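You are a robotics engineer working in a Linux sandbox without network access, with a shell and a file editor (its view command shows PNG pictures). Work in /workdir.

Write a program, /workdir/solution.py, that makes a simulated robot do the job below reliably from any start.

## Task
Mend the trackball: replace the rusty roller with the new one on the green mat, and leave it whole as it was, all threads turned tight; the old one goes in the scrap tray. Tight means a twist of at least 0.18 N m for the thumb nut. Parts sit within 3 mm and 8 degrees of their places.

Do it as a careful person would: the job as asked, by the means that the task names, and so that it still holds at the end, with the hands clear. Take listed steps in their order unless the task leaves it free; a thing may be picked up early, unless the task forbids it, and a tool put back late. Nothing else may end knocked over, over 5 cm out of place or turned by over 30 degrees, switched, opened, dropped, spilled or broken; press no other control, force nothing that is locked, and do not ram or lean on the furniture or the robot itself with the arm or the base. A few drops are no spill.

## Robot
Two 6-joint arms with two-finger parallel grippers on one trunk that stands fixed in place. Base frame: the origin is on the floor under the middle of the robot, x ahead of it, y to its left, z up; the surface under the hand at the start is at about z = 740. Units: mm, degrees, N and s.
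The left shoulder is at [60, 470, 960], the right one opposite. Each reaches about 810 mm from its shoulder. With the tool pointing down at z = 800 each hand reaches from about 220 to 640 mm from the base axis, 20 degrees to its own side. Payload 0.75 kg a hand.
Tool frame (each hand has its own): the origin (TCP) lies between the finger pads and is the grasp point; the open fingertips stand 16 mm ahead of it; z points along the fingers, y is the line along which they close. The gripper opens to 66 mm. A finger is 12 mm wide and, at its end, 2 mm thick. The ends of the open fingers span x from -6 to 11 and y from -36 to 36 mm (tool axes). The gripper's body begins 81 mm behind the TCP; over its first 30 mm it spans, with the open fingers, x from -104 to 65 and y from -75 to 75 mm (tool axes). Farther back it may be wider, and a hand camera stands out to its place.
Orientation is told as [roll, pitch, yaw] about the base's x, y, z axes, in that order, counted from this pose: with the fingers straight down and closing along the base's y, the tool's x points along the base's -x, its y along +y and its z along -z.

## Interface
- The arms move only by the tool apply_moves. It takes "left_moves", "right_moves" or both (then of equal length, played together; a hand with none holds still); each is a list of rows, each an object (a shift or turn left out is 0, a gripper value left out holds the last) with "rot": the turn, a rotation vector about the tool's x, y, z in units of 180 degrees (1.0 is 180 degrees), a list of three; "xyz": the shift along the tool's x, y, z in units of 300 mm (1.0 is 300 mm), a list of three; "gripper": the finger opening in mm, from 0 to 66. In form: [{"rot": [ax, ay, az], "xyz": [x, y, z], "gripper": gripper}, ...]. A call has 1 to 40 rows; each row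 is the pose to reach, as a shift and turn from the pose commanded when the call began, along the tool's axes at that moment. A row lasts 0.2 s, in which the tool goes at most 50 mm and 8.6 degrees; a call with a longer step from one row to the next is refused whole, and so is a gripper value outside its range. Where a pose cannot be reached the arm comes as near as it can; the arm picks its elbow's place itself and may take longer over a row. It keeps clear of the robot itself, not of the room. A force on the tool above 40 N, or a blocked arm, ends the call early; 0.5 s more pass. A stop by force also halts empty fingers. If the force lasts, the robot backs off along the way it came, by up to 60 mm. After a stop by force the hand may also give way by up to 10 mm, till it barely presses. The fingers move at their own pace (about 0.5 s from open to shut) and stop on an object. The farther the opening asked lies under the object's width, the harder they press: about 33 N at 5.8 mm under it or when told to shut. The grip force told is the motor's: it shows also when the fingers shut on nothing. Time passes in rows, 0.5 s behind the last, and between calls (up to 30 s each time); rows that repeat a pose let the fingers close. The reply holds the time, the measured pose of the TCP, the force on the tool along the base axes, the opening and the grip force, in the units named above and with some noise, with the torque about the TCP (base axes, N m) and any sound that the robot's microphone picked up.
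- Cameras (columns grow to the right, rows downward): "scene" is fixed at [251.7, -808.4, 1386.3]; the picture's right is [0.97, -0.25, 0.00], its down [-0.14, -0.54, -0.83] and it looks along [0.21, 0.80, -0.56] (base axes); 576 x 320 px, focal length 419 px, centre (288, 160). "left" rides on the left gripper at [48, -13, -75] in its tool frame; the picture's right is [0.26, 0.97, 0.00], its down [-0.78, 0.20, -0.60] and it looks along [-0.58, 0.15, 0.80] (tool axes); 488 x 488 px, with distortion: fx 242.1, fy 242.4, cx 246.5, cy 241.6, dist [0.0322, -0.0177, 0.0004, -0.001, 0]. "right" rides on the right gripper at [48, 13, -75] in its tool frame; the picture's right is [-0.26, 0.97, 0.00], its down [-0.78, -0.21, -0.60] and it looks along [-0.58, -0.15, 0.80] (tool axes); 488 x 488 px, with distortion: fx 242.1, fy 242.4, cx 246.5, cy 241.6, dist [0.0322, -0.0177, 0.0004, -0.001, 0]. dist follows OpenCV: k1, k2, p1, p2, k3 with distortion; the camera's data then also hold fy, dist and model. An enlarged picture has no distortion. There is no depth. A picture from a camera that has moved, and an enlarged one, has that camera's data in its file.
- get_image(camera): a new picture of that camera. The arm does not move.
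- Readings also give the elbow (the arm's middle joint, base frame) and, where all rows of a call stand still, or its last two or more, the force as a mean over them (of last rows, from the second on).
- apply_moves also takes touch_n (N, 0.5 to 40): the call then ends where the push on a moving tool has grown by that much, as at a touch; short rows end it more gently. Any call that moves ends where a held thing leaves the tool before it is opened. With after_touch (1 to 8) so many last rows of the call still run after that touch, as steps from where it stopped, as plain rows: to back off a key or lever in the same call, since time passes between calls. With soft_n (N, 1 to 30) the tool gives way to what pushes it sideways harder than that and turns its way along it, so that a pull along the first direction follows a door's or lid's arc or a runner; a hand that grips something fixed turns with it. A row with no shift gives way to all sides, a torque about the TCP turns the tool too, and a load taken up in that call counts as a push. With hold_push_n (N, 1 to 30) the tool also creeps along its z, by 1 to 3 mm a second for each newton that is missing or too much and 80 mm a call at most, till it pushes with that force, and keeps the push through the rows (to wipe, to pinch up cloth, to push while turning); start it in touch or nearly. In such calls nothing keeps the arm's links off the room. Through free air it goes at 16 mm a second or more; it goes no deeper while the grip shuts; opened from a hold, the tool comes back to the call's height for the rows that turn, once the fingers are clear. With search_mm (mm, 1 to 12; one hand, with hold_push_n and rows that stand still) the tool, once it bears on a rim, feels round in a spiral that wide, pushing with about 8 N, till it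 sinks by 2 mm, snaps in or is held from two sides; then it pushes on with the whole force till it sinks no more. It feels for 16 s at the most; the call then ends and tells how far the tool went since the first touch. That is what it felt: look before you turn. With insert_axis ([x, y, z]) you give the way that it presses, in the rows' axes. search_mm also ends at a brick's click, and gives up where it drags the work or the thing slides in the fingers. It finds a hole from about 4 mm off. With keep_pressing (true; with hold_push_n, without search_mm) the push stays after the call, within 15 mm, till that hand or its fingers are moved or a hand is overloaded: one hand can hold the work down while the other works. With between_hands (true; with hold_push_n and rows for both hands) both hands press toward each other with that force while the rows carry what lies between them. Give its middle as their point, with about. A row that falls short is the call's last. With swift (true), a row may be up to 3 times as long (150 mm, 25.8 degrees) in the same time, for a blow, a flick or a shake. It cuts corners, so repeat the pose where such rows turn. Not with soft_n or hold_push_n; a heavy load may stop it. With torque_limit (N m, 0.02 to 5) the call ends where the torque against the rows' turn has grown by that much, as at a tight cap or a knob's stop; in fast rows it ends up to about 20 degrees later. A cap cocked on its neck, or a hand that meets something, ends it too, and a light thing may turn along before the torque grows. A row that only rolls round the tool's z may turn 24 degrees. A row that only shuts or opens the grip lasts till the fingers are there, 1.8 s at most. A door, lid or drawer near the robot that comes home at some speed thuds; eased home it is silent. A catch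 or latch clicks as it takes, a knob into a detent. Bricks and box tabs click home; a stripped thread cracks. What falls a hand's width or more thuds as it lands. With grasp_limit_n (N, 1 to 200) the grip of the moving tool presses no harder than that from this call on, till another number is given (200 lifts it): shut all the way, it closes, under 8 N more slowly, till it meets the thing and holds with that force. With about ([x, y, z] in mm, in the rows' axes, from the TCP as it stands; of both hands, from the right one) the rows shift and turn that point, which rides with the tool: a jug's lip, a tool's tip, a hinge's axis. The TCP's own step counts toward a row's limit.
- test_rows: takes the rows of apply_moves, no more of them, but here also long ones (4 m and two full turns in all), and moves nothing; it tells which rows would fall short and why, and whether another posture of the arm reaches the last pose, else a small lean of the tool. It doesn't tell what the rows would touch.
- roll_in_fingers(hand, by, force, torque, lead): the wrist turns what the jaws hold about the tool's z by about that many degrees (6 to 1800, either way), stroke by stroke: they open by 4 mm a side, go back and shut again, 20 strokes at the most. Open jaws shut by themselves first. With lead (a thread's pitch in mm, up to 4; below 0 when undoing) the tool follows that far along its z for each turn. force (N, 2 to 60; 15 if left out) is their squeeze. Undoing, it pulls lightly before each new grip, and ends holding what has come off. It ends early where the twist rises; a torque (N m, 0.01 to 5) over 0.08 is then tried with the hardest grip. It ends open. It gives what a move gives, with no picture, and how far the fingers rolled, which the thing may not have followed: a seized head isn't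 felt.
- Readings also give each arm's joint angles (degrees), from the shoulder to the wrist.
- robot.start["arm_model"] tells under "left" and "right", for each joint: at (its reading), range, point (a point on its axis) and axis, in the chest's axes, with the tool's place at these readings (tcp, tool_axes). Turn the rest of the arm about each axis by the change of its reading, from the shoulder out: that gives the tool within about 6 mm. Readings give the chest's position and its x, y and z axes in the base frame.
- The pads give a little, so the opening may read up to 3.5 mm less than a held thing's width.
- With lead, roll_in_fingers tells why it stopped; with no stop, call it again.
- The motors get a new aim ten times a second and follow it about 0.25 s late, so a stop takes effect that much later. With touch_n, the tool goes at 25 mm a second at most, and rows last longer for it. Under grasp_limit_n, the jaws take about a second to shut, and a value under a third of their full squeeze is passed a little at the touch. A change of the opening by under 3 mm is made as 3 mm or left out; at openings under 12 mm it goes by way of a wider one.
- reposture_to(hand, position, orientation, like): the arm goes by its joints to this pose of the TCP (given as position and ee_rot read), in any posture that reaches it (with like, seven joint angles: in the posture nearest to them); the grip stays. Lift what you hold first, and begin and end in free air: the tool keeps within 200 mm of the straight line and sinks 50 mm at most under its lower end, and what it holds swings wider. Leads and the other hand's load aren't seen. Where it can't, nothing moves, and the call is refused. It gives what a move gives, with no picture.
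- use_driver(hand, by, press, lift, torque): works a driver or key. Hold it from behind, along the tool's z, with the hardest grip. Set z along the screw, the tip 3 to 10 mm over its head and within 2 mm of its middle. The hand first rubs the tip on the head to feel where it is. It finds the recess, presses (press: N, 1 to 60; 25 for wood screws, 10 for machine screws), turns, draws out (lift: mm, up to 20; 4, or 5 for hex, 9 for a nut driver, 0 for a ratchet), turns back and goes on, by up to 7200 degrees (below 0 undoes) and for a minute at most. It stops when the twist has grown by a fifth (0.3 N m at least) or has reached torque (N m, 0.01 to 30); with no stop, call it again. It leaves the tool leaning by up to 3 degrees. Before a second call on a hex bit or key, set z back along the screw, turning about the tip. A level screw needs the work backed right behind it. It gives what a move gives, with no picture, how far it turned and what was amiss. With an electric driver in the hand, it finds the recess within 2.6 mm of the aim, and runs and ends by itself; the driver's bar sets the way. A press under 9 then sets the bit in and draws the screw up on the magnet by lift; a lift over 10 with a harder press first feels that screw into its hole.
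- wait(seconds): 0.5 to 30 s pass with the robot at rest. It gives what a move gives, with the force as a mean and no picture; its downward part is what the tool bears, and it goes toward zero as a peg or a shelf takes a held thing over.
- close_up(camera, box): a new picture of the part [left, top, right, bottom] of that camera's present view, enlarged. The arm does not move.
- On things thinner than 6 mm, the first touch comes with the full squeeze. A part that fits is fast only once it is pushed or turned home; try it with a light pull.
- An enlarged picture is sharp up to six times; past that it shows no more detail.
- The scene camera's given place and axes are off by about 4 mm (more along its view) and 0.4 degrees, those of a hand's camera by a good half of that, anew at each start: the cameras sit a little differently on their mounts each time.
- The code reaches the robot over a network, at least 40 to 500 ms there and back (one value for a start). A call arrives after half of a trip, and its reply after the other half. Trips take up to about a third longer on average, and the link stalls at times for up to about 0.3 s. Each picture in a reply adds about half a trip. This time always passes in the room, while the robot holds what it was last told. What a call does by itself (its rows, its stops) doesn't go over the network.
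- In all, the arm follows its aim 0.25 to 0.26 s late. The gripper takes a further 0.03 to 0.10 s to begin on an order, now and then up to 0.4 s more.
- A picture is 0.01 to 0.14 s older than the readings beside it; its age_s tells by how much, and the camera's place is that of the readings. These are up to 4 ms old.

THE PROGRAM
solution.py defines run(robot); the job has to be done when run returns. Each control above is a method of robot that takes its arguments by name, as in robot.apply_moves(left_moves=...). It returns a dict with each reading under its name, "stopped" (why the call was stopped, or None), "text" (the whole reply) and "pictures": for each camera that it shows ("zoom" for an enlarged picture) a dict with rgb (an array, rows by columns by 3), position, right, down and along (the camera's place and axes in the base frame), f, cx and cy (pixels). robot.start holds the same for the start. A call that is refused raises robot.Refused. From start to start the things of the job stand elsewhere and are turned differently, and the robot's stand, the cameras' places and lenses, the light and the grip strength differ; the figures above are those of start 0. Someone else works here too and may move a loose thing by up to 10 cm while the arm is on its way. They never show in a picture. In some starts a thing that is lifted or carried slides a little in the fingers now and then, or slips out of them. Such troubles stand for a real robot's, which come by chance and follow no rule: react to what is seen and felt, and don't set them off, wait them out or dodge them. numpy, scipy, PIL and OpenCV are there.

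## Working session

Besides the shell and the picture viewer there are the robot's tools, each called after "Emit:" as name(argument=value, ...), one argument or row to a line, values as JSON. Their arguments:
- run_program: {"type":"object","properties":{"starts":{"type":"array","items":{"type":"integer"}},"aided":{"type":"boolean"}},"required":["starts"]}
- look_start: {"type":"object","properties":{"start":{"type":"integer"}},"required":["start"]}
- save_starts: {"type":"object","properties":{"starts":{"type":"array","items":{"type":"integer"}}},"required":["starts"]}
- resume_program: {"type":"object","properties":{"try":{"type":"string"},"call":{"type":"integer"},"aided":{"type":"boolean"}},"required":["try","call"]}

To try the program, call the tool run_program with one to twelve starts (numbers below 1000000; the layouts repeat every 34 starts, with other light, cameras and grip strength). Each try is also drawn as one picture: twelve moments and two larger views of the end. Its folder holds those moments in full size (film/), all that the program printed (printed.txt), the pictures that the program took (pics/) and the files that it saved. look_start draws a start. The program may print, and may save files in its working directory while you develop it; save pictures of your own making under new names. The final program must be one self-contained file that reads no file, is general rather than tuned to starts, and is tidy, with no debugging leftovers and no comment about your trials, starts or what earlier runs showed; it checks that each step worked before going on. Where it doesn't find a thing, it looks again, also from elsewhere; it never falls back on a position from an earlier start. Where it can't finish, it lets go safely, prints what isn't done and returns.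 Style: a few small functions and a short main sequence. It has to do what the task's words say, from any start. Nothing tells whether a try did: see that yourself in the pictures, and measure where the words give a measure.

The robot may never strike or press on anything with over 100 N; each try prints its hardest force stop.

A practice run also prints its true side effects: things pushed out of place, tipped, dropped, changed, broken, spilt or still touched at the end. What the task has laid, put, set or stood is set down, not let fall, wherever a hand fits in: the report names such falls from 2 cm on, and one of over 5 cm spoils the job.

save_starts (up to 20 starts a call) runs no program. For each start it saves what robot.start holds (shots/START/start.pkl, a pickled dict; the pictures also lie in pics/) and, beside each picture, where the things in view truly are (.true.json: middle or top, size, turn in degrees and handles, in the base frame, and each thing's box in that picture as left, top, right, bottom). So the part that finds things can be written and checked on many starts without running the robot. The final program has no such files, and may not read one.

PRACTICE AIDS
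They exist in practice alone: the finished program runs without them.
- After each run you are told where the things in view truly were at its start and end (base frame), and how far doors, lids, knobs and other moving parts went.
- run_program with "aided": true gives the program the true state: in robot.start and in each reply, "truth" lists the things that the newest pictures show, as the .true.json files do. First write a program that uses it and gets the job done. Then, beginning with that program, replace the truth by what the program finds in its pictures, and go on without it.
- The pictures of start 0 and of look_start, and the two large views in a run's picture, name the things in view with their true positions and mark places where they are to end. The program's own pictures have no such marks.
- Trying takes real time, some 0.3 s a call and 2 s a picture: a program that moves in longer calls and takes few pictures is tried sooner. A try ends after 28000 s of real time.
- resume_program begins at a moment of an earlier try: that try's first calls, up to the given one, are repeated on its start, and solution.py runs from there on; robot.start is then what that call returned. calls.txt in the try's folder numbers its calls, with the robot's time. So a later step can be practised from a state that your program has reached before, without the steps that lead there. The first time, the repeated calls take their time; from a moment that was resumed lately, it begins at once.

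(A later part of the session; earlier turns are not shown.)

View /workdir/runs/041_start132/film.png

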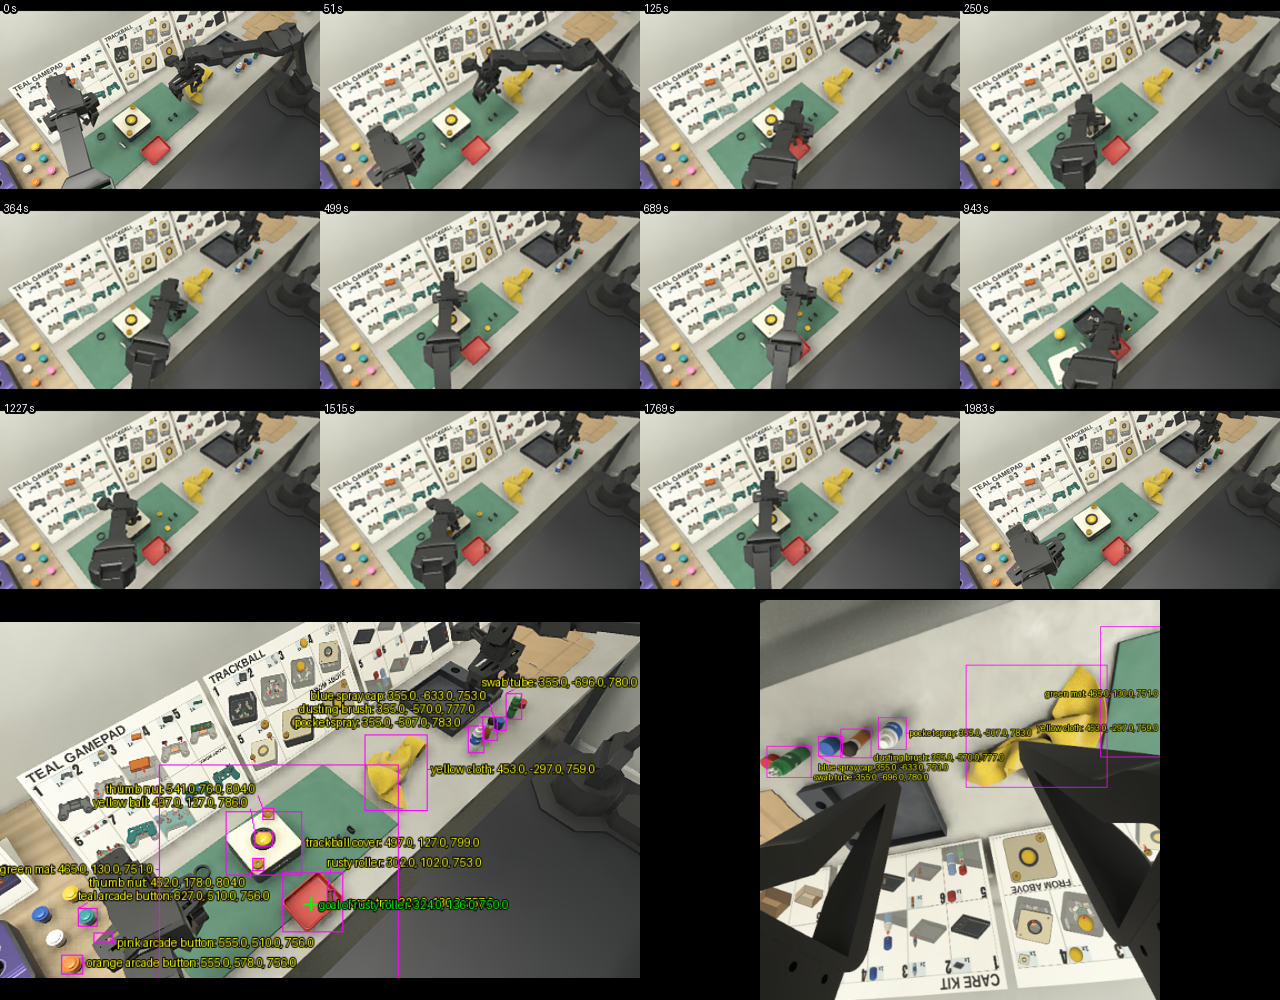

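View /workdir/runs/041_start146/film.png

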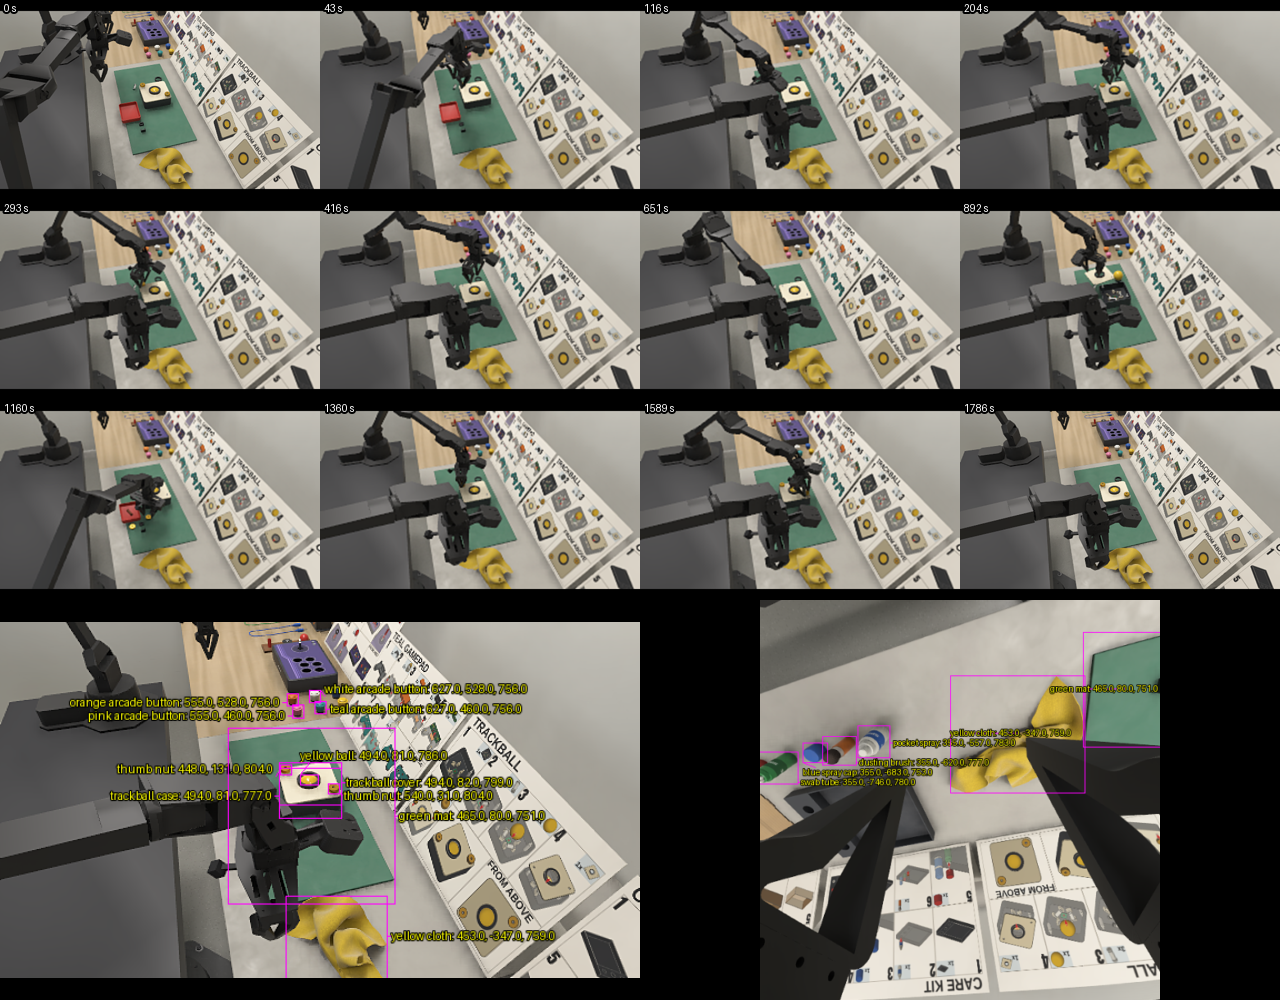

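View /workdir/runs/041_start118/film.png

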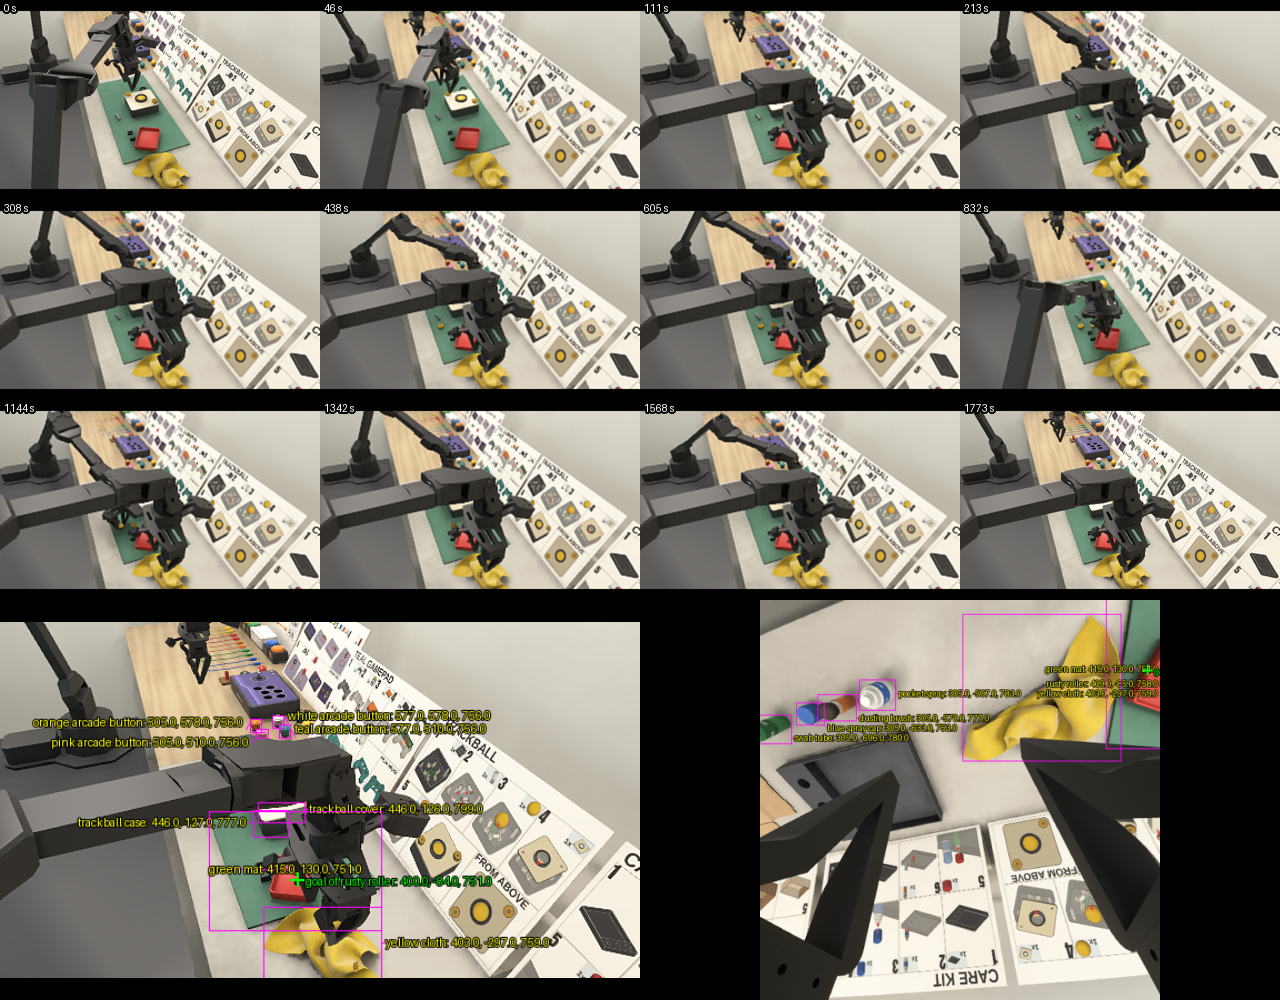

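View /workdir/runs/041_start129/film.png

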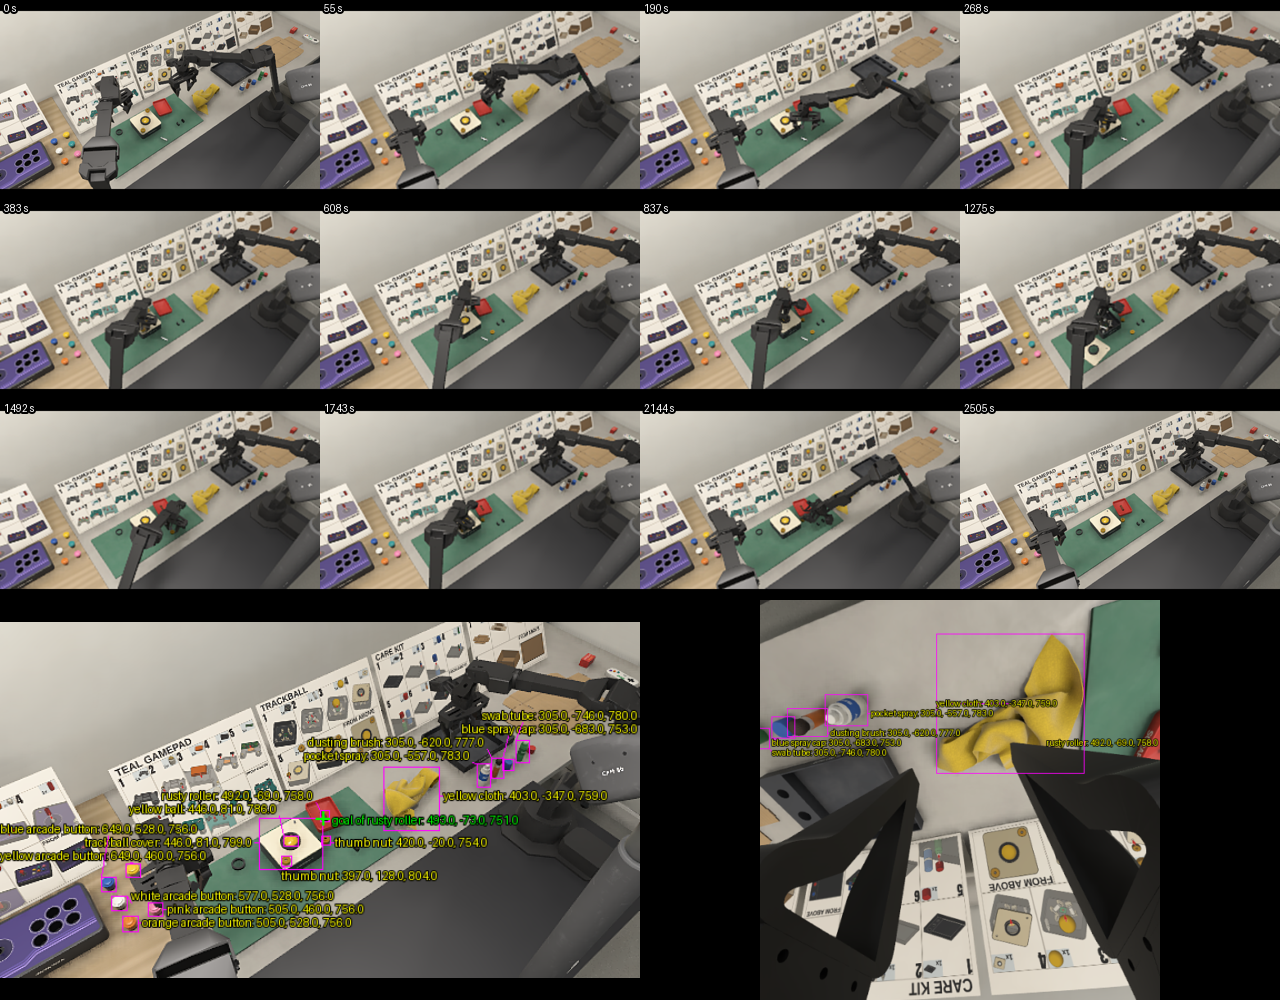

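```bash
cd /workdir; for s in 132 146 118 129; do echo == $s; cat runs/041_start$s/printed.txt; ls runs/041_start$s/pics/*.png | wc -l; ls runs/041_start$s/pics/*.png | sort -t/ -k4 -n | tail -8; done; cat src/90_main.py
```

```text
== 132
A thumb nut is tight at 0.39 N m.
A thumb nut is tight at 0.30 N m.
192
runs/041_start132/pics/1080_left.png
runs/041_start132/pics/1095_left.png
runs/041_start132/pics/1107_left.png
runs/041_start132/pics/1115_left.png
runs/041_start132/pics/1128_left.png
runs/041_start132/pics/1138_left.png
runs/041_start132/pics/1149_left.png
runs/041_start132/pics/1151_left.png
== 146
A thumb nut is tight at 0.34 N m.
A thumb nut is tight at 0.28 N m.
203
runs/041_start146/pics/1076_left.png
runs/041_start146/pics/1088_left.png
runs/041_start146/pics/1100_left.png
runs/041_start146/pics/1108_left.png
runs/041_start146/pics/1122_left.png
runs/041_start146/pics/1136_left.png
runs/041_start146/pics/1148_left.png
runs/041_start146/pics/1150_left.png
== 118
A thumb nut is tight at 0.41 N m.
A thumb nut is tight at 0.35 N m.
180
runs/041_start118/pics/1041_left.png
runs/041_start118/pics/1052_left.png
runs/041_start118/pics/1067_left.png
runs/041_start118/pics/1078_left.png
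runs/041_start118/pics/1091_left.png
runs/041_start118/pics/1104_left.png
runs/041_start118/pics/1116_left.png
runs/041_start118/pics/1118_left.png
== 129
A thumb nut is tight at 0.45 N m.
The trackball is not mended: the thumb nut is not as it was.
235
runs/041_start129/pics/1112_right.png
runs/041_start129/pics/1123_left.png
runs/041_start129/pics/1125_left.png
runs/041_start129/pics/1127_left.png
runs/041_start129/pics/1129_left.png
runs/041_start129/pics/1131_left.png
runs/041_start129/pics/1133_left.png
runs/041_start129/pics/1138_right.png
# ---------------------------------------------------------------- the job

def find_trackball(bench, pictures):
    """The cover, turned so that the nuts are on its studs, and with it the case, the ball and the nuts."""
    cover = bench.add("cover", COVER)
    persist(bench, Bench.find, cover, pictures)

    def nuts_seen(at):
        places = apply(at, [(*stud, PLATE) for stud in STUDS])
        return sum(picture.rate(NUT.looks.marks, places, np.eye(3)).sum() for picture in pictures)

    cover.pose = max(turned(cover.pose, 90)[:2], key=nuts_seen)
    case = bench.add("case", CASE, lifted(cover.pose, -RIM))
    ball = bench.add("ball", BALL, lifted(case.pose, 13.8))
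    return case, cover, ball, [bench.add("thumb nut", NUT, cover.pose @ flat(*stud, PLATE)) for stud in STUDS]


def find_rusty_slot(bench, case):
    """The pose of the rusty roller in the open case's frame."""
    slots, marks = turned(np.eye(4), 60) @ SLOT, RUSTY_ROLLER.looks.marks[:3]
    for turn in (0, 70, -70):
        picture = bench.view(case.pose, turn)
        bench.see(picture, case)
        ratings = [picture.rate(marks, at[None, :3, 3], at[:3, :3])[0] for at in case.pose @ slots]
        if max(ratings) > 0.4:
            return slots[np.argmax(ratings)]
    raise Trouble("no roller looks rusty")


def swap_roller(bench, case, new, tray):
    slot = persist(bench, find_rusty_slot, case)
    rusty = bench.add("rusty roller", RUSTY_ROLLER, case.pose @ slot)
    bench.add("bearings", BEARINGS, rusty.pose)
    for turn in (120, 240):
        bench.add("sound roller", STEEL_ROLLER, case.pose @ flat(0, 0, 0, turn) @ slot)
    persist(bench, bring, rusty, Seat(tray, turned(flat(0, 0, 5), 30), 0, 25, (29, 16)))
    persist(bench, bring, new, Seat(case, turned(slot, 180), 8, 2.5))


def mend(bench):
    pictures = persist(bench, Bench.survey)
    case, cover, ball, nuts = find_trackball(bench, pictures)
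    ring, tray, new = bench.add("ball ring", RING), bench.add("scrap tray", TRAY), bench.add("new roller", STEEL_ROLLER)
    for thing in (tray, new, ring):
        persist(bench, Bench.find, thing, pictures)
    persist(bench, Bench.search, bench.add("cradle", CRADLE), pictures)
    persist(bench, put_aside, new)
    for nut, stud in zip(nuts, STUDS):
        persist(bench, take_off, nut, case, cover, stud)
    persist(bench, put_aside, cover)
    persist(bench, Bench.find, ring)
    persist(bench, bring, ball, Seat(Thing("ball ring", [], ring.pose), turned(flat(0, 0, 4.3), 15), 0, 4))
    swap_roller(bench, case, new, tray)
    persist(bench, bring, ball, Seat(case, turned(flat(0, 0, 13.8), 15), 0, 3))
    persist(bench, bring, cover, Seat(case, [flat(0, 0, RIM)], 14.5, 2))
    for nut, stud in zip(nuts, STUDS):
        persist(bench, screw_on, nut, case, cover, stud)


def run(robot):
    try:
        bench = Bench(robot)
        try:
            mend(bench)
        finally:
            persist(bench, Bench.park, bench.arm)
    except Trouble as trouble:
        print(f"The trackball is not mended: {trouble}.")
```

```bash
cd /workdir; cat src/70_handle.py
```

```text
# ---------------------------------------------------------------- picking up and setting down

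# Where a thing belongs: at one of the poses, in the frame of base. It must be lined up before it comes
# within entry mm of its final height, and counts as there within tolerance mm of an area of half size room.
Seat = namedtuple("Seat", "base poses entry tolerance room", defaults=[(0, 0)])
Plan = namedtuple("Plan", "cost arm grip grasp seat")


def parking(bench, thing, lie=np.eye(4)):
    return Seat(Thing("bare spot", [], bench.bare_spot(thing)), turned(np.eye(4), 15) @ lie, 0, 24)


def list_grasps(grip):
    """The poses that a hand may have on a thing, in the thing's frame."""
    pitches, sways = range(-grip.pitch, grip.pitch + 1, 3), range(-grip.sway, grip.sway + 1, 4)
    tips, hands = finger_spots(grip.opening)[:, :6], []
    for pitch, sway, low in product(pitches, sways, grip.lows):
        axes = rot((sway, 0, 0)) @ rot((0, pitch, 0)) @ DOWN
        depth = (low - grip.height - (tips @ axes[2]).min()) / axes[2, 2]
        if depth > 1:
            hands.append(pose(UP * grip.height + axes[:, 2] * depth, axes))
    return np.vstack([flat(0, 0, 0, yaw) @ hands for yaw in grip.yaws])


def plan(bench, thing, seat):
    """The easiest arm, grasp and final pose for taking a thing to a seat, and what a new grip midway would save."""
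    plans, parts = [], []
    for arm, grip in [(bench.arm, bench.grip)] if bench.held else product(bench.arms, thing.kind.grips):
        grasps = bench.grasp[None] if bench.held else list_grasps(grip)
        taking = 0.7 * (grasps[:, 2, 3] - grasps[:, 2, 3].min()) + 15 * thing.kind.grips.index(grip)
        for axes in thing.missed:
            taking += 10 * (norm((thing.pose @ grasps)[:, :3, :3] - axes, axis=(1, 2)) < 0.3)
        if not bench.held:
            taking += bench.effort(arm, thing.pose @ grasps, thing, grip)
        leaving = np.array([bench.effort(arm, seat.base.pose @ at @ grasps, thing, grip) for at in seat.poses])
        at, grasp = np.unravel_index((taking + leaving).argmin(), leaving.shape)
        plans.append(Plan(taking[grasp] + leaving[at, grasp], arm, grip, grasps[grasp], seat.poses[at]))
        parts.append((taking.min(), leaving.min()))
    best = min(plans, key=lambda plan: plan.cost + (plan.arm is not bench.arm))
    if np.isinf(np.min(parts, 0)).any():
        raise Trouble(f"the {thing.name} or its place is out of reach")
    return best, best.cost - np.min(parts, 0).sum()


def surround(bench, thing, grip, grasp):
    """Put the open fingers round a thing, after a last look at it from just above."""
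    arm, kind, expected = bench.arm, thing.kind, thing.pose
    arm.anchor()
    bench.travel(lifted(expected @ grasp, 22 + thing.top() - (expected @ grasp)[2, 3]), grip.opening)
    found = bench.see(arm.look(), thing) and thing.kind is kind
    thing.pose = min(turned(thing.pose, 180), key=lambda at: norm(gap(at, expected)))
    if not found or apart(thing.pose, expected) > 8 or norm(gap(thing.pose, expected)[3:]) > 30:
        thing.false_alarms += 1
        raise Trouble(f"the {thing.name} is not as it was")
    hand = thing.pose @ grasp
    above = lifted(hand, thing.top() - hand[2, 3] + 4)
    arm.move(above)
    arm.settle(above, 1.5, 4)
    arm.settle(hand)
    if norm(gap(hand, arm.hand)[:3]) > 4:
        thing.missed.append(hand[:3, :3])
        raise Trouble(f"the fingers do not get round the {thing.name}")


def take(bench, thing, grip):
    """Shut the fingers on a thing, which centres it between them, and lift it straight out of its place."""
    arm, axes = bench.arm, bench.arm.hand[:3, :3]
    arm.grip(0)
    if abs(arm.width - grip.width) > 3.5:
        thing.missed.append(axes)
        raise Trouble(f"the fingers did not close on the {thing.name}")
    start = arm.hand
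    grasp = inv(thing.pose) @ pose(start[:3, 3], axes)
    bench.held, bench.grip, thing.false_alarms = thing, grip, 0
    bench.grasp = grasp @ pose(apply(inv(grasp), UP * grip.height) * (0, 1, 0))
    for least in (9, 13):
        arm.settle(lifted(start, 19), 2, 4, 8)
        if arm.hand[2, 3] - start[2, 3] < least:
            arm.settle(start, 2, 2)
            let_go(bench)
            raise Trouble(f"the {thing.name} does not come free")


def check_hold(bench, picture):
    """Measure how the held thing sits in the fingers, if it has edges that show there."""
    thing, hand = bench.held, bench.arm.hand
    if thing.kind.looks.solids and thing.measure(picture, [hand @ inv(bench.grasp)], (3, 3, 0.7, 1, 1, 3)):
        bench.grasp = inv(thing.pose) @ hand


def set_down(bench, seat, at):
    """Carry the held thing to a seat, line it up by two looks on the way down, and lower it into place."""
    arm, thing, base = bench.arm, bench.held, seat.base
    hand = base.pose @ at @ bench.grasp
    for height in (bench.travel_height(hand, hand) - hand[2, 3], seat.entry + 10):
        bench.travel(lifted(hand, height))
        if base.kind:
            picture = arm.look(learn=False)
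            check_hold(bench, picture)
            if thing.kind is not COVER and not bench.see(picture, base):
                raise Trouble(f"the {base.name} is not where it was")
            hand = base.pose @ at @ bench.grasp
    if seat.entry:
        arm.settle(lifted(hand, seat.entry + 3), 0.4, 1.5)
    arm.settle(hand, min(0.4 * seat.tolerance, 2))
    if arm.hand[2, 3] - hand[2, 3] > (2.5 if seat.entry else 11):
        raise Trouble(f"the {thing.name} does not go down into its place")


def let_go(bench):
    """Open the fingers and draw them straight up."""
    arm, thing = bench.arm, bench.held
    thing.pose, bench.held = arm.hand @ inv(bench.grasp), None
    arm.grip(bench.grip.opening)
    withdraw(arm)


def withdraw(arm):
    arm.settle(lifted(arm.hand, 16), 2, 4)
    arm.move(lifted(arm.hand, 25))


def carry(bench, thing, seat, regrip=False):
    """One attempt at moving a thing to a seat; with regrip, by way of the mat if another arm or grip is better."""
    best, saving = plan(bench, thing, seat)
    if regrip and saving > 12:
        carry(bench, thing, parking(bench, thing))
        best, saving = plan(bench, thing, seat)
    if np.isinf(best.cost):
        raise Trouble(f"no arm can take the {thing.name} to its place")
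    bench.use(best.arm)
    surround(bench, thing, best.grip, best.grasp)
    take(bench, thing, best.grip)
    if thing.pose[2, 2] < np.cos(np.radians(4)):
        best.arm.move(flat(*thing.pose[:2, 3], RIM + 30, heading(thing.pose[:, 0])) @ bench.grasp, pace=8)
    set_down(bench, seat, best.seat)
    let_go(bench)
    thing.pose = seat.base.pose @ best.seat


def seated(bench, thing, seat):
    """Look whether a thing is in its seat."""
    def offset():
        return (inv(seat.base.pose @ seat.poses[0]) @ thing.pose)[:3, 3]

    if box_distance(offset(), seat.room) > seat.tolerance + 10 or not bench.inspect(thing, seat.base):
        return False
    uneven = max(abs(offset()[2]), thing.kind.radius * norm(thing.pose[:2, 2]))
    return box_distance(offset(), seat.room) < seat.tolerance and uneven < max(seat.tolerance, 3.2)


def bring(bench, thing, seat):
    if seat.base.kind:
        bench.find(seat.base)
    bench.find(thing)
    if not seated(bench, thing, seat):
        carry(bench, thing, seat, regrip=True)
        if not seated(bench, thing, seat):
            raise Trouble(f"the {thing.name} is not in its place")


def put_aside(bench, thing):
    """Lay a thing on a bare spot if it rests on another thing, or on the mat's edge where a jolt could upset it."""
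    bench.find(thing)
    ends = apply(thing.pose, np.outer((-1.1, 1.1), (thing.kind.radius, 0, 0)))
    if thing.pose[2, 3] > 3 or box_distance(ends, MAT_HALF).prod() < 0:
        carry(bench, thing, parking(bench, thing))
        if not bench.inspect(thing):
            raise Trouble(f"the {thing.name} is not where it was laid")


def free_hand(bench):
    """After trouble, lay down whatever is still held and draw the hand back."""
    arm, thing = bench.arm, bench.held
    if thing and abs(arm.width - bench.grip.width) < 5:
        arm.settle(lifted(arm.hand, 12), 2, 4)
        seat = parking(bench, thing)
        with suppress(Trouble):
            set_down(bench, seat, plan(bench, thing, seat)[0].seat)
    if thing:
        let_go(bench)
        bench.lay(thing)
    elif arm.hand[2, 3] < SAFE_HEIGHT:
        arm.grip(min(arm.width + 12, 66))
        withdraw(arm)


def persist(bench, step, *arguments):
    """Do a step; where it goes wrong, free the hand and do it again."""
    for tries_left in range(9, -1, -1):
        try:
            return step(bench, *arguments)
        except Trouble as trouble:
            with suppress(Trouble):
                free_hand(bench)
            if not tries_left or isinstance(trouble, Lost):
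                raise
```

```bash
cd /workdir; cat src/80_nuts.py
```

```text
# ---------------------------------------------------------------- thumb nuts

TIGHT, WRIST_FRICTION = 0.18, 0.12


def on_stud(bench, nut, cover, stud):
    """Look whether a nut is on its stud, and measure how high. Anywhere else it may lie any way up."""
    bench.find(cover)
    nut.kinds, nut.kind = [NUT], NUT
    guesses = np.array([flat(*stud, PLATE + height) for height in (0, THREAD / 2, THREAD)])
    for turn in (0, 60, -60):
        picture = bench.view(cover.pose @ guesses[0], turn, 70)
        if bench.see(picture, cover) and nut.measure(picture, cover.pose @ guesses, (0.3, 0.3, 5, 0.1, 0.1, 0)):
            return True
    nut.kinds = [NUT, NUT_OVERTURNED, NUT_ON_EDGE]
    return False


def turns_undone(nut, cover):
    """The thread's pitch is 1 mm, so this is the nut's height over the cover."""
    return nut.pose[2, 3] - cover.pose[2, 3] - PLATE


def reach_nut(bench, nut, case, cover):
    """Put the fingers round a nut, just over the cover. Give a function that centres them on it again."""
    case.pose = lifted(cover.pose, -RIM)
    _, arm, grip, grasp, _ = plan(bench, nut, Seat(nut, [np.eye(4)], 0, 0))[0]
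    bench.use(arm)
    surround(bench, nut, grip, grasp)
    first, hand = nut.pose, nut.pose @ grasp @ pose(UP * (turns_undone(nut, cover) + 0.5))
    arm.settle(hand, 0.9, 1.5)

    def recentre():
        """The trackball stands loose; staying up to 1 mm behind it keeps it from wandering."""
        if not bench.see(arm.look(learn=False), nut, height_slack=1.5):
            raise Trouble("a thumb nut has left its stud")
        drift = gap(nut.pose, first)[:3] * (1, 1, 0)
        arm.settle(pose(drift - drift / max(norm(drift), 5)) @ hand, 0.9, 1.5)

    return recentre


def spin(arm, turns, recentre, loose=False):
    """Turn a nut with a light grip, anticlockwise if turns is positive.

    A leaning hand rocks the nut, so it takes shorter strokes, most of all at the loose end of the thread.
    """
    scope = 360 / (lean(arm.hand) + 1) if loose else max(120 - 4 * lean(arm.hand), 60)
    count = int(abs(turns) * 180 / min(scope, 110, 165 - abs(arm.joints[ROLL]))) + 1
    half = turns * 180 / count
    for _ in range(count):
        arm.roll((-half, 21), (2 * half, 36), (-half, None))
        recentre()


def wind(arm):
    """One clockwise stroke with the hardest grip, which ends at a firm twist; give the twist in its first half.

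    Only that one tells of the thread, since a leaning hand binds on the nut in the second half.
    """
    arm.roll((40, 0))
    start, angle, twist, early = arm.joints[ROLL], 0, 0, 0
    while angle < 80 and twist < TIGHT + WRIST_FRICTION + 0.08:
        step = 16 if twist < 0.15 else 5
        arm.roll((-step, None))
        angle, twist = angle + max(step, 8), max(twist, arm.twist)
        if abs(arm.joints[ROLL] - start) < 37:
            early = twist
    arm.grip(36)
    return early - WRIST_FRICTION


def take_off(bench, nut, case, cover, stud):
    """Unscrew a nut and lay it on the mat."""
    if on_stud(bench, nut, cover, stud):
        recentre = reach_nut(bench, nut, case, cover)
        bench.arm.roll((-20, 0), (50, 36), (-30, None))
        spin(bench.arm, np.clip(THREAD + 0.5 - turns_undone(nut, cover), 0.1, THREAD - 0.3), recentre)
        spin(bench.arm, 0.8, recentre, loose=True)
        withdraw(bench.arm)
        if on_stud(bench, nut, cover, stud) and turns_undone(nut, cover) < THREAD - 1.5:
            raise Trouble("a thumb nut does not come loose")
    put_aside(bench, nut)


def stand_upright(bench, nut):
    """Get a nut onto the mat and, while it lies upside down or on its edge, tip it over."""
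    for _ in range(5):
        put_aside(bench, nut)
        if nut.kind is NUT:
            return
        carry(bench, nut, parking(bench, nut, nut.kind.tipped))
        bench.lay(nut)
    raise Trouble("a thumb nut does not stand upright")


def screw_on(bench, nut, case, cover, stud):
    """Set a nut on its stud, run it down and turn it until three strokes have met a tight twist."""
    if not on_stud(bench, nut, cover, stud):
        stand_upright(bench, nut)
        carry(bench, nut, Seat(cover, turned(flat(*stud, PLATE + THREAD), 10), 5, 2), regrip=True)
        if not on_stud(bench, nut, cover, stud):
            raise Trouble("a thumb nut is not on its stud")
    recentre, twists = reach_nut(bench, nut, case, cover), []
    turns = min(turns_undone(nut, cover), THREAD + 0.5)
    if turns > 2:
        spin(bench.arm, -0.4, recentre, loose=True)
        spin(bench.arm, 1.4 - turns, recentre)
    for _ in range(24):
        twists += [twist for twist in [wind(bench.arm)] if twist > TIGHT]
        recentre()
        if len(twists) == 3:
            break
    withdraw(bench.arm)
    if len(twists) < 3 or not on_stud(bench, nut, cover, stud) or turns_undone(nut, cover) > 2.5:
        raise Trouble("a thumb nut is not tight on the cover")
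    print(f"A thumb nut is tight at {max(twists):.2f} N m.")
```

```bash
cd /workdir; cat src/50_find.py src/60_bench.py
```

```text
# ---------------------------------------------------------------- finding things

def find_mat(pictures):
    """The mat's rough pose in the base frame: the rectangle that holds the most green."""
    cell = 5
    points = grid((450, 50), (350, 650), cell, TABLE_HEIGHT + MAT_THICKNESS)
    votes = np.zeros(points.shape[:2], np.float32)
    for name, data in pictures.items():
        picture = Picture(data)
        colours = picture.colours(picture.pixels(points))
        votes += (green(colours) - 0.7 * pale(colours)) * (1 if name == "scene" else 0.3)
    window, best = grid((0, 0), (330, 330), cell), (0, None)
    for yaw in range(-30, 31, 2):
        inside = (np.abs(window @ rot(UP * yaw))[..., :2] < MAT_HALF).all(-1).astype(np.float32)
        score = cv2.filter2D(votes, -1, inside / inside.sum(), borderType=cv2.BORDER_CONSTANT)
        if score.max() > best[0]:
            best = score.max(), flat(*points.reshape(-1, 3)[score.argmax()], yaw)
    return best[1] if best[0] > 0.15 else None


def locate(picture, kind, guesses, slack):
    """The exact pose of a thing near one of the guesses, after the margin by which it counts as found."""
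    looks = kind.looks
    if looks.solids:
        size = kind.radius * picture.focal[0] / norm(gap(guesses[0], picture.camera)[:3])
        reaches = [reach for reach in (24, 14, 8) if reach < size / 3.2] + [4, 2]
        fits = [picture.fit_thing(looks.solids, guess, slack, reaches[first:])
                for guess in guesses for first in {0, len(reaches) - 2}]
        fit = max(fits, key=lambda fit: fit.hits)
        shown = sum(picture.shown(solid, fit.pose) for solid in looks.solids)
        return (fit.hits - 10) / (shown + 1) - 0.27, fit.pose
    places, turns = grid((0, 0), (4, 4), 0.25).reshape(-1, 3), np.array([rot(UP * turn) for turn in range(-12, 13, 2)])
    finds = [match([picture], looks.marks, apply(guess, places), guess[:3, :3] @ turns) for guess in guesses]
    rating, at = max(finds, key=lambda find: find[0])
    return rating - looks.least, at


def locate_sloping(pictures, kind, at):
    """The same for a roller seen from several sides, whose height and slope are in doubt."""
    for half, cell, angle in ((7, 1, 7), (1.2, 0.3, 1.5)):
        places = np.vstack([grid(at[:, 3], (half, half), cell, at[2, 3] + rise).reshape(-1, 3)
                            for rise in np.arange(-2 * half, 2 * half, 1.5 * cell)])
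        turns = [rot(UP * turn * angle) @ at[:3, :3] @ rot((0, slope * angle, 0))
                 for turn in (0, -1, 1) for slope in sorted(range(-4, 5), key=abs)]
        rating, at = match(pictures, kind.looks.marks, places, turns)
    above_table = at[2, 3] - kind.radius * abs(at[2, 0]) > -MAT_THICKNESS - 9
    return rating * above_table - 1.7 * kind.looks.least, at


def locate_askew(picture, last):
    """The same for the cover, where it may have come to lean on something near its last pose."""
    tilts = [np.eye(3)] + [rot(vector) for vector in circle(25, 0, 8)]
    places = np.vstack([grid(last[:, 3], (60, 60), 3, height).reshape(-1, 3) for height in (10, 25, 40, 55)])
    bezel = match([picture], COVER.looks.marks[:2], places, tilts)[1][:3, 3]
    guesses = [pose(bezel, tilt @ rot(UP * (heading(last[:, 0]) + turn))) for tilt in tilts for turn in (-25, 0, 25)]
    return locate(picture, COVER, guesses, (10, 10, 15, 15, 15, 15))


class Thing:
    """A thing and where it was last seen. It has one kind for each way that it can lie; a mere place has none."""

    def __init__(self, name, kinds, at=None):
        self.name, self.kinds, self.kind, self.pose = name, kinds, kinds[0] if kinds else None, at
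        self.missed, self.false_alarms = [], 0

    def distances(self, points):
        """How far the points are from each of the thing's blocks."""
        local = apply(inv(self.pose), points)
        return np.array([box_distance(local - middle, half) - rounding for middle, half, rounding in self.kind.blocks])

    def top(self):
        return self.pose[2, 3] + max(middle[2] + half[2] + rounding for middle, half, rounding in self.kind.blocks)

    def match(self, picture, places, kind):
        looks, yaw = kind.looks, 0 if self.pose is None else heading(self.pose[:, 0])
        turns = [rot(UP * (yaw + wrap(turn, looks.period))) for turn in range(0, looks.period, looks.turn)]
        return match([picture], looks.marks, places, turns)

    def measure(self, picture, guesses, slack):
        """Take the exact pose from a picture, if it shows the thing near one of the guesses."""
        margin, at = locate(picture, self.kind, guesses, slack)
        if margin > 0:
            self.pose = at
        return margin > 0

    def triangulate(self, pictures, guesses):
        """The same for a roller in several pictures. One that lies about as expected is taken to lie level."""
        margin, at = max((locate_sloping(pictures, self.kind, guess) for guess in guesses), key=lambda find: find[0])
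        margin -= 0.06 * np.clip(self.false_alarms - 1, 0, 2)
        if margin > 0:
            level = flat(*apply(at, UP * self.kind.grips[0].height)[:2], self.pose[2, 3], heading(at[:, 0]))
            self.pose = level if abs(at[2, 3] - level[2, 3]) < 3 and abs(at[2, 0]) < 0.16 else at
        return margin > 0


# ---------------------------------------------------------------- the bench

# Hand places (x, y, z, yaw) from which the left arm surveys the bench; the right arm's are their mirror images.
VIEWS = [(-60, 110, 200, -15), (-20, 200, 110, 50), (-40, 180, 90, 110), (0, 60, 130, -90),
         (-60, 40, 110, -140), (-130, 40, 130, -15), (90, 0, 130, -15), (-130, 200, 130, -15)]
BENCH_HALF = (205, 420)
SAFE_HEIGHT = 90


def excess(value, limit, unit):
    """The cost of going over a limit."""
    return (np.maximum(value - limit, 0) / unit) ** 2


class Bench:
    """The two arms, the things round them, and how to get about and find them."""

    def __init__(self, robot):
        mat = find_mat(robot.start["pictures"])
        if mat is None:
            mat = find_mat({name: robot.get_image(camera=name)["pictures"][name] for name in robot.start["pictures"]})
        if mat is None:
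            raise Trouble("the green mat is not in view")
        self.arms = [Arm(robot, side, inv(mat)) for side in ("left", "right")]
        for arm in self.arms:
            arm.model.learn(None, arm.model.sight(Picture(robot.start["pictures"][arm.side]), FINGERS, None))
            arm.look()
        self.arm, self.things = self.arms[0], []
        self.held = self.grip = self.grasp = None
        self.cells = grid((0, 0), np.add(MAT_HALF, 4), 4)
        self.vacant = np.zeros(self.cells.shape[:2], bool)

    def add(self, name, kind, at=None):
        self.things.append(Thing(name, [kind], at))
        return self.things[-1]

    def others(self, thing):
        return [other for other in self.things if other not in (thing, self.held) and other.pose is not None]

    def park(self, arm):
        self.arm = arm
        if apart(arm.hand, arm.rest) > 50:
            self.travel(arm.rest)

    def use(self, arm):
        """Make an arm the working one, with the other out of its way."""
        self.park(self.arms[arm is self.arms[0]])
        self.arm = arm

    def travel_height(self, start, goal):
        """How high the fingertips must be on a way; a load is carried no higher than it has to be."""
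        if not self.held:
            return SAFE_HEIGHT
        way = np.linspace(start[:3, 3], goal[:3, 3], 40) * (1, 1, 0)
        tops = [other.top() for other in self.others(None)
                if other.distances(way + UP * other.pose[2, 3]).min() < self.held.kind.radius + 25]
        return max(tops + [22]) + 12 + self.grasp[2, 3]

    def travel(self, hand, opening=None):
        start = self.arm.hand
        if apart(start, hand) > 6 or norm(gap(hand, start)[3:]) > 6:
            for end in (start, hand):
                rise = self.travel_height(start, hand) - end[2, 3]
                if rise > 3:
                    self.arm.move(lifted(end, rise))
        self.arm.move(hand, opening=opening)

    def survey(self):
        """Look the bench over with both arms, which calibrates them and shows where the mat is bare."""
        pictures = []
        for arm in self.arms:
            self.use(arm)
            for x, y, z, yaw in VIEWS:
                y = max(y, arm.sign * arm.shoulder[1] - np.sqrt(610 ** 2 - (x - arm.shoulder[0]) ** 2))
                self.travel(downward((x, arm.sign * y, z), arm.sign * yaw), 66)
                pictures.append(arm.look())
                pixels = pictures[-1].pixels(self.cells)
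                self.vacant |= green(pictures[-1].colours(pixels)) & pictures[-1].shows(pixels)
        return pictures

    def resting(self, thing, places):
        """The places, raised or lowered onto whatever would bear the thing there."""
        places = places.reshape(-1, 3).copy()
        places[:, 2] = np.where(box_distance(places, MAT_HALF) < 0, 0, -MAT_THICKNESS)
        for other in self.others(thing):
            if other.kind.deck and other.kind.radius > thing.kind.radius:
                over = box_distance(apply(inv(other.pose), places), other.kind.deck[0]) < 0
                places[over, 2] = np.maximum(places[over, 2], other.pose[2, 3] + other.kind.deck[1])
        return places

    def lay(self, thing):
        """Take a thing to lie level on whatever is under it."""
        thing.pose = flat(*self.resting(thing, thing.pose[:3, 3])[0], heading(thing.pose[:, 0]))

    def match(self, picture, thing, places, kind):
        """Match a thing at those of the places that no twin of it takes up."""
        for other in self.others(thing):
            if other.kinds[0] is thing.kinds[0]:
                places = places[norm(places[:, :2] - other.pose[:2, 3], axis=1) > 14]
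        return thing.match(picture, places, kind) if len(places) else (0, None)

    def see(self, picture, thing, height_slack=0.4):
        """Update from a picture how a thing lies; tell whether it is still about where it was."""
        finds = []
        for kind in thing.kinds:
            places = grid(thing.pose[:, 3], (24, 24), kind.looks.cell, thing.pose[2, 3]).reshape(-1, 3)
            rating, guess = self.match(picture, thing, places, kind)
            if rating <= kind.looks.least and len(thing.kinds) > 1:
                continue
            guesses = [guess] * int(rating > kind.looks.least) + [thing.pose]
            if kind is NUT_ON_EDGE:
                guesses += [guess @ flat(0, 0, 0, 180) for guess in guesses]
            slack = (5, 5, 5 if kind is BALL else height_slack, 0.1, 0.1, 4)
            finds.append((*locate(picture, kind, guesses, slack), kind))
        margin, at, kind = max(finds, key=lambda find: find[0], default=(0, None, None))
        if kind is COVER and margin < 0.3:
            askew = locate_askew(picture, thing.pose)
            if askew[0] > 0.4:
                margin, at = askew
        if margin > 0:
            thing.pose, thing.kind = at, kind
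        return margin > 0

    def view(self, at, turn=0, height=100):
        """A picture of a place from above, by the arm that gets there more easily."""
        self.use(min(self.arms, key=lambda arm: max(apart(at, pose(arm.shoulder)), 620) + (arm is not self.arm)))
        yaw = heading(at[:3, 3] - self.arm.shoulder) + turn
        self.travel(downward((min(at[0, 3], 130), at[1, 3], at[2, 3] / 2 + height), yaw), 66)
        return self.arm.look()

    def inspect(self, thing, base=None):
        """Look at a thing and its base, if any. A roller may lie at a slope, which takes three views to tell."""
        roller, pictures, guesses = thing.kind.grips is STEEL_ROLLER.grips, [], [thing.pose]
        for turn in (0, 100, -100):
            pictures.append(self.view(guesses[0], turn, 88))
            if base and base.kind:
                self.see(pictures[-1], base)
            if self.see(pictures[-1], thing) and not roller:
                return True
            if all(norm(gap(thing.pose, guess)) > 6 for guess in guesses):
                guesses.append(thing.pose)
            thing.pose = guesses[0]
        return roller and thing.triangulate(pictures, guesses)

    def search(self, thing, pictures):
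        """Look closely at the likeliest places that the pictures show for a thing, until it is found."""
        places = self.resting(thing, grid((0, 0), BENCH_HALF, thing.kind.looks.cell))
        if thing.kind is COVER:
            places = np.vstack([places, places * (1, 1, 0) + UP * RIM])
        finds, tried = [], []
        for picture, kind in product(pictures, thing.kinds):
            rays = places - picture.camera[:3, 3]
            near = places[norm(rays[:, :2], axis=1) < -1.3 * rays[:, 2]]
            rating, guess = self.match(picture, thing, near[picture.shows(picture.pixels(near))], kind)
            finds.append((rating - kind.looks.least, guess))
        for margin, guess in sorted(finds, key=lambda find: -find[0]):
            if margin > 0 and all(apart(guess, other) > 10 for other in tried):
                tried.append(guess)
                known, thing.pose = thing.pose, guess
                if self.inspect(thing):
                    return True
                thing.pose = known
        return False

    def find(self, thing, pictures=()):
        """Find a thing: where it was, else in the given pictures, else by looking all over the bench."""
        if (thing.pose is not None and self.inspect(thing)) or self.search(thing, pictures):
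            return
        last = np.eye(4) if thing.pose is None else thing.pose
        spots = [flat(*spot) for spot in grid((0, 0), (130, 240), 120).reshape(-1, 3)]
        for turn, spot in product((0, 80), [last] + sorted(spots, key=lambda spot: apart(spot, last))):
            if self.search(thing, [self.view(spot, turn)]):
                return
        raise Lost(f"the {thing.name} is nowhere to be seen")

    def bare_spot(self, thing):
        """A spot on the mat with room for a thing, in easy reach; with an empty hand, a look makes sure of it."""
        for _ in range(6):
            room = 4 * cv2.distanceTransform(self.vacant.astype(np.uint8), cv2.DIST_L2, 5)
            for other in self.others(thing):
                beside = other.distances(self.cells + UP * other.pose[2, 3]).min(0)
                room = np.minimum(room, beside - 0.4 * other.top())
            stretch = np.array([norm((self.cells - arm.shoulder)[..., :2], axis=-1) for arm in self.arms])
            stretch = stretch[0] if thing.kind is COVER else stretch.max(0)
            cost = (excess(thing.kind.radius + 28, room, 6) + excess(stretch, 555, 25)
                    + norm(self.cells - thing.pose[:3, 3], axis=-1) / 150)
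            spot = pose(self.cells.reshape(-1, 3)[cost.argmin()])
            if self.held:
                return spot
            picture = self.view(spot)
            for solid in thing.kind.looks.solids:
                picture.blank(apply(thing.pose, solid.corners))
            pixels = picture.pixels(self.cells)
            taken = self.vacant & picture.shows(pixels) & ~green(picture.colours(pixels))
            taken &= norm(self.cells - spot[:3, 3], axis=-1) < max(thing.kind.radius, 28)
            if taken.sum() < 5:
                return spot
            self.vacant &= ~taken
        raise Trouble(f"there is no room for the {thing.name}")

    def effort(self, arm, hands, thing, grip):
        """How awkward each of these hand poses on a thing is: by lean, roll, stretch and nearness to other things."""
        stretch, bend, roll = arm.posture(lifted(hands, 25))
        cost = ((lean(hands) / 7) ** 2 + (roll / 80) ** 2 + excess(np.abs(roll), 115, 12)
                + excess(stretch, 555, 20) + excess(stretch, 585, 3))
        able = (stretch < WRIST_REACH) & (bend > 18) & (bend < 118) & (np.abs(roll) < 155) & arm.clears_stand(hands)
        cost[~able] = np.inf
        spots = np.vstack([*finger_spots(grip.opening), *finger_spots(grip.width)[:, :6], PALM])
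        spots = spots @ hands[able, :3, :3].transpose(0, 2, 1) + hands[able, None, :3, 3]
        gaps = [LEAFLET_FOOT + LEAFLET_SLOPE * spots[..., 2] - spots[..., 0] - 5,
                np.maximum(box_distance(spots, MAT_HALF), spots[..., 2]) + 3]
        for other in self.others(thing):
            if apart(other.pose, hands[0]) < other.kind.radius + 90:
                gaps += list(other.distances(spots))
        cost[able] += excess(7, np.min(gaps, 2), 1.4).sum(0)
        return cost
```

```bash
cd /workdir; cat > dev/sheet.py <<'EOF'
import sys, glob, re, cv2, numpy as np
# sheet.py out cols size files...
out, cols, size = sys.argv[1], int(sys.argv[2]), int(sys.argv[3])
ims=[]
for f in sys.argv[4:]:
    im=cv2.resize(cv2.imread(f),(size,size),interpolation=cv2.INTER_AREA)
    cv2.putText(im,f.split('/')[1][4:]+' '+f.split('/')[-1][:-4],(4,16),0,0.5,(0,255,255),1)
    ims.append(im)
while len(ims)%cols: ims.append(np.zeros_like(ims[0]))
cv2.imwrite(out,np.vstack([np.hstack(ims[i:i+cols]) for i in range(0,len(ims),cols)]))
EOF
ls runs/041_start129/pics/*.png | sort -t/ -k4 -n | tail -75 | sed 's/.*pics.//' | tr '\n' ' '; echo; tail -150 runs/041_start129/calls.txt | cut -c1-90 | head -30; ls runs/041_start118/pics/*.png | sort -t/ -k4 -n | tail -60 | sed 's/.*pics.//' | tr '\n' ' '
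```

```text
854_left.png 861_left.png 867_left.png 880_left.png 882_left.png 884_left.png 886_left.png 888_left.png 890_left.png 893_left.png 895_left.png 900_right.png 910_left.png 912_left.png 914_left.png 916_left.png 918_left.png 920_left.png 925_right.png 936_left.png 938_left.png 940_left.png 942_left.png 944_left.png 946_left.png 951_right.png 962_left.png 964_left.png 966_left.png 969_left.png 971_left.png 974_left.png 979_right.png 990_left.png 992_left.png 994_left.png 996_left.png 998_left.png 1000_left.png 1005_right.png 1016_left.png 1018_left.png 1020_left.png 1022_left.png 1024_left.png 1027_left.png 1032_right.png 1044_left.png 1046_left.png 1048_left.png 1050_left.png 1052_left.png 1054_left.png 1060_right.png 1070_left.png 1072_left.png 1074_left.png 1076_left.png 1078_left.png 1080_left.png 1085_right.png 1095_left.png 1097_left.png 1099_left.png 1101_left.png 1104_left.png 1107_left.png 1112_right.png 1123_left.png 1125_left.png 1127_left.png 1129_left.png 1131_left.png 1133_left.png 1138_right.png 
939 2107.0 s get_image
940 2110.7 s apply_moves
941 2111.3 s get_image
942 2114.3 s apply_moves
943 2114.8 s get_image
944 2122.8 s apply_moves
945 2124.2 s reposture_to
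946 2132.4 s apply_moves
947 2134.5 s apply_moves
948 2135.0 s get_image
949 2137.1 s apply_moves
950 2138.7 s apply_moves
951 2140.4 s apply_moves
952 2142.0 s apply_moves
953 2143.7 s apply_moves
954 2145.5 s apply_moves
955 2147.1 s apply_moves
956 2155.8 s apply_moves
957 2160.5 s apply_moves
958 2161.1 s get_image
959 2163.8 s apply_moves
960 2164.3 s get_image
961 2168.1 s apply_moves
962 2168.6 s get_image
963 2173.7 s apply_moves
964 2174.3 s get_image
965 2178.1 s apply_moves
966 2178.6 s get_image
967 2180.9 s apply_moves
968 2183.5 s apply_moves
654_left.png 656_left.png 659_left.png 676_left.png 678_left.png 711_left.png 713_left.png 717_left.png 734_left.png 736_left.png 744_left.png 746_left.png 748_left.png 751_left.png 753_left.png 755_left.png 757_left.png 765_left.png 780_left.png 793_left.png 807_left.png 819_left.png 824_left.png 830_left.png 840_left.png 842_left.png 844_left.png 846_left.png 848_left.png 850_left.png 853_left.png 856_left.png 871_left.png 873_left.png 896_left.png 898_left.png 901_left.png 917_left.png 921_left.png 926_left.png 930_left.png 936_left.png 938_left.png 943_left.png 948_left.png 956_left.png 967_left.png 980_left.png 991_left.png 1004_left.png 1017_left.png 1029_left.png 1041_left.png 1052_left.png 1067_left.png 1078_left.png 1091_left.png 1104_left.png 1116_left.png 1118_left.png 
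```

```bash
cd /workdir; R=runs/041_start129/pics; python3 dev/sheet.py view/s129.png 3 488 $R/893_left.png $R/895_left.png $R/900_right.png $R/925_right.png $R/951_right.png $R/1138_right.png; R=runs/041_start118/pics; Q=runs/041_start146/pics; ls $Q/*.png | sort -t/ -k4 -n | tail -60 | sed 's/.*pics.//' | tr '\n' ' ';  python3 dev/sheet.py view/s118.png 3 488 $R/840_left.png $R/842_left.png $R/1116_left.png $R/1118_left.png $Q/1148_left.png $Q/1150_left.png
```

```text
763_left.png 782_left.png 784_left.png 786_left.png 789_left.png 791_left.png 793_left.png 795_left.png 797_left.png 799_left.png 801_left.png 809_left.png 820_left.png 835_left.png 844_left.png 853_left.png 861_left.png 871_left.png 873_left.png 875_left.png 877_left.png 879_left.png 881_left.png 884_right.png 891_left.png 912_left.png 914_left.png 935_left.png 937_left.png 940_left.png 956_left.png 958_left.png 964_left.png 968_left.png 970_left.png 974_left.png 980_left.png 984_left.png 988_left.png 993_left.png 998_left.png 1002_left.png 1004_left.png 1006_left.png 1008_left.png 1011_left.png 1013_left.png 1018_left.png 1025_left.png 1030_left.png 1047_left.png 1061_left.png 1076_left.png 1088_left.png 1100_left.png 1108_left.png 1122_left.png 1136_left.png 1148_left.png 1150_left.png 
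```

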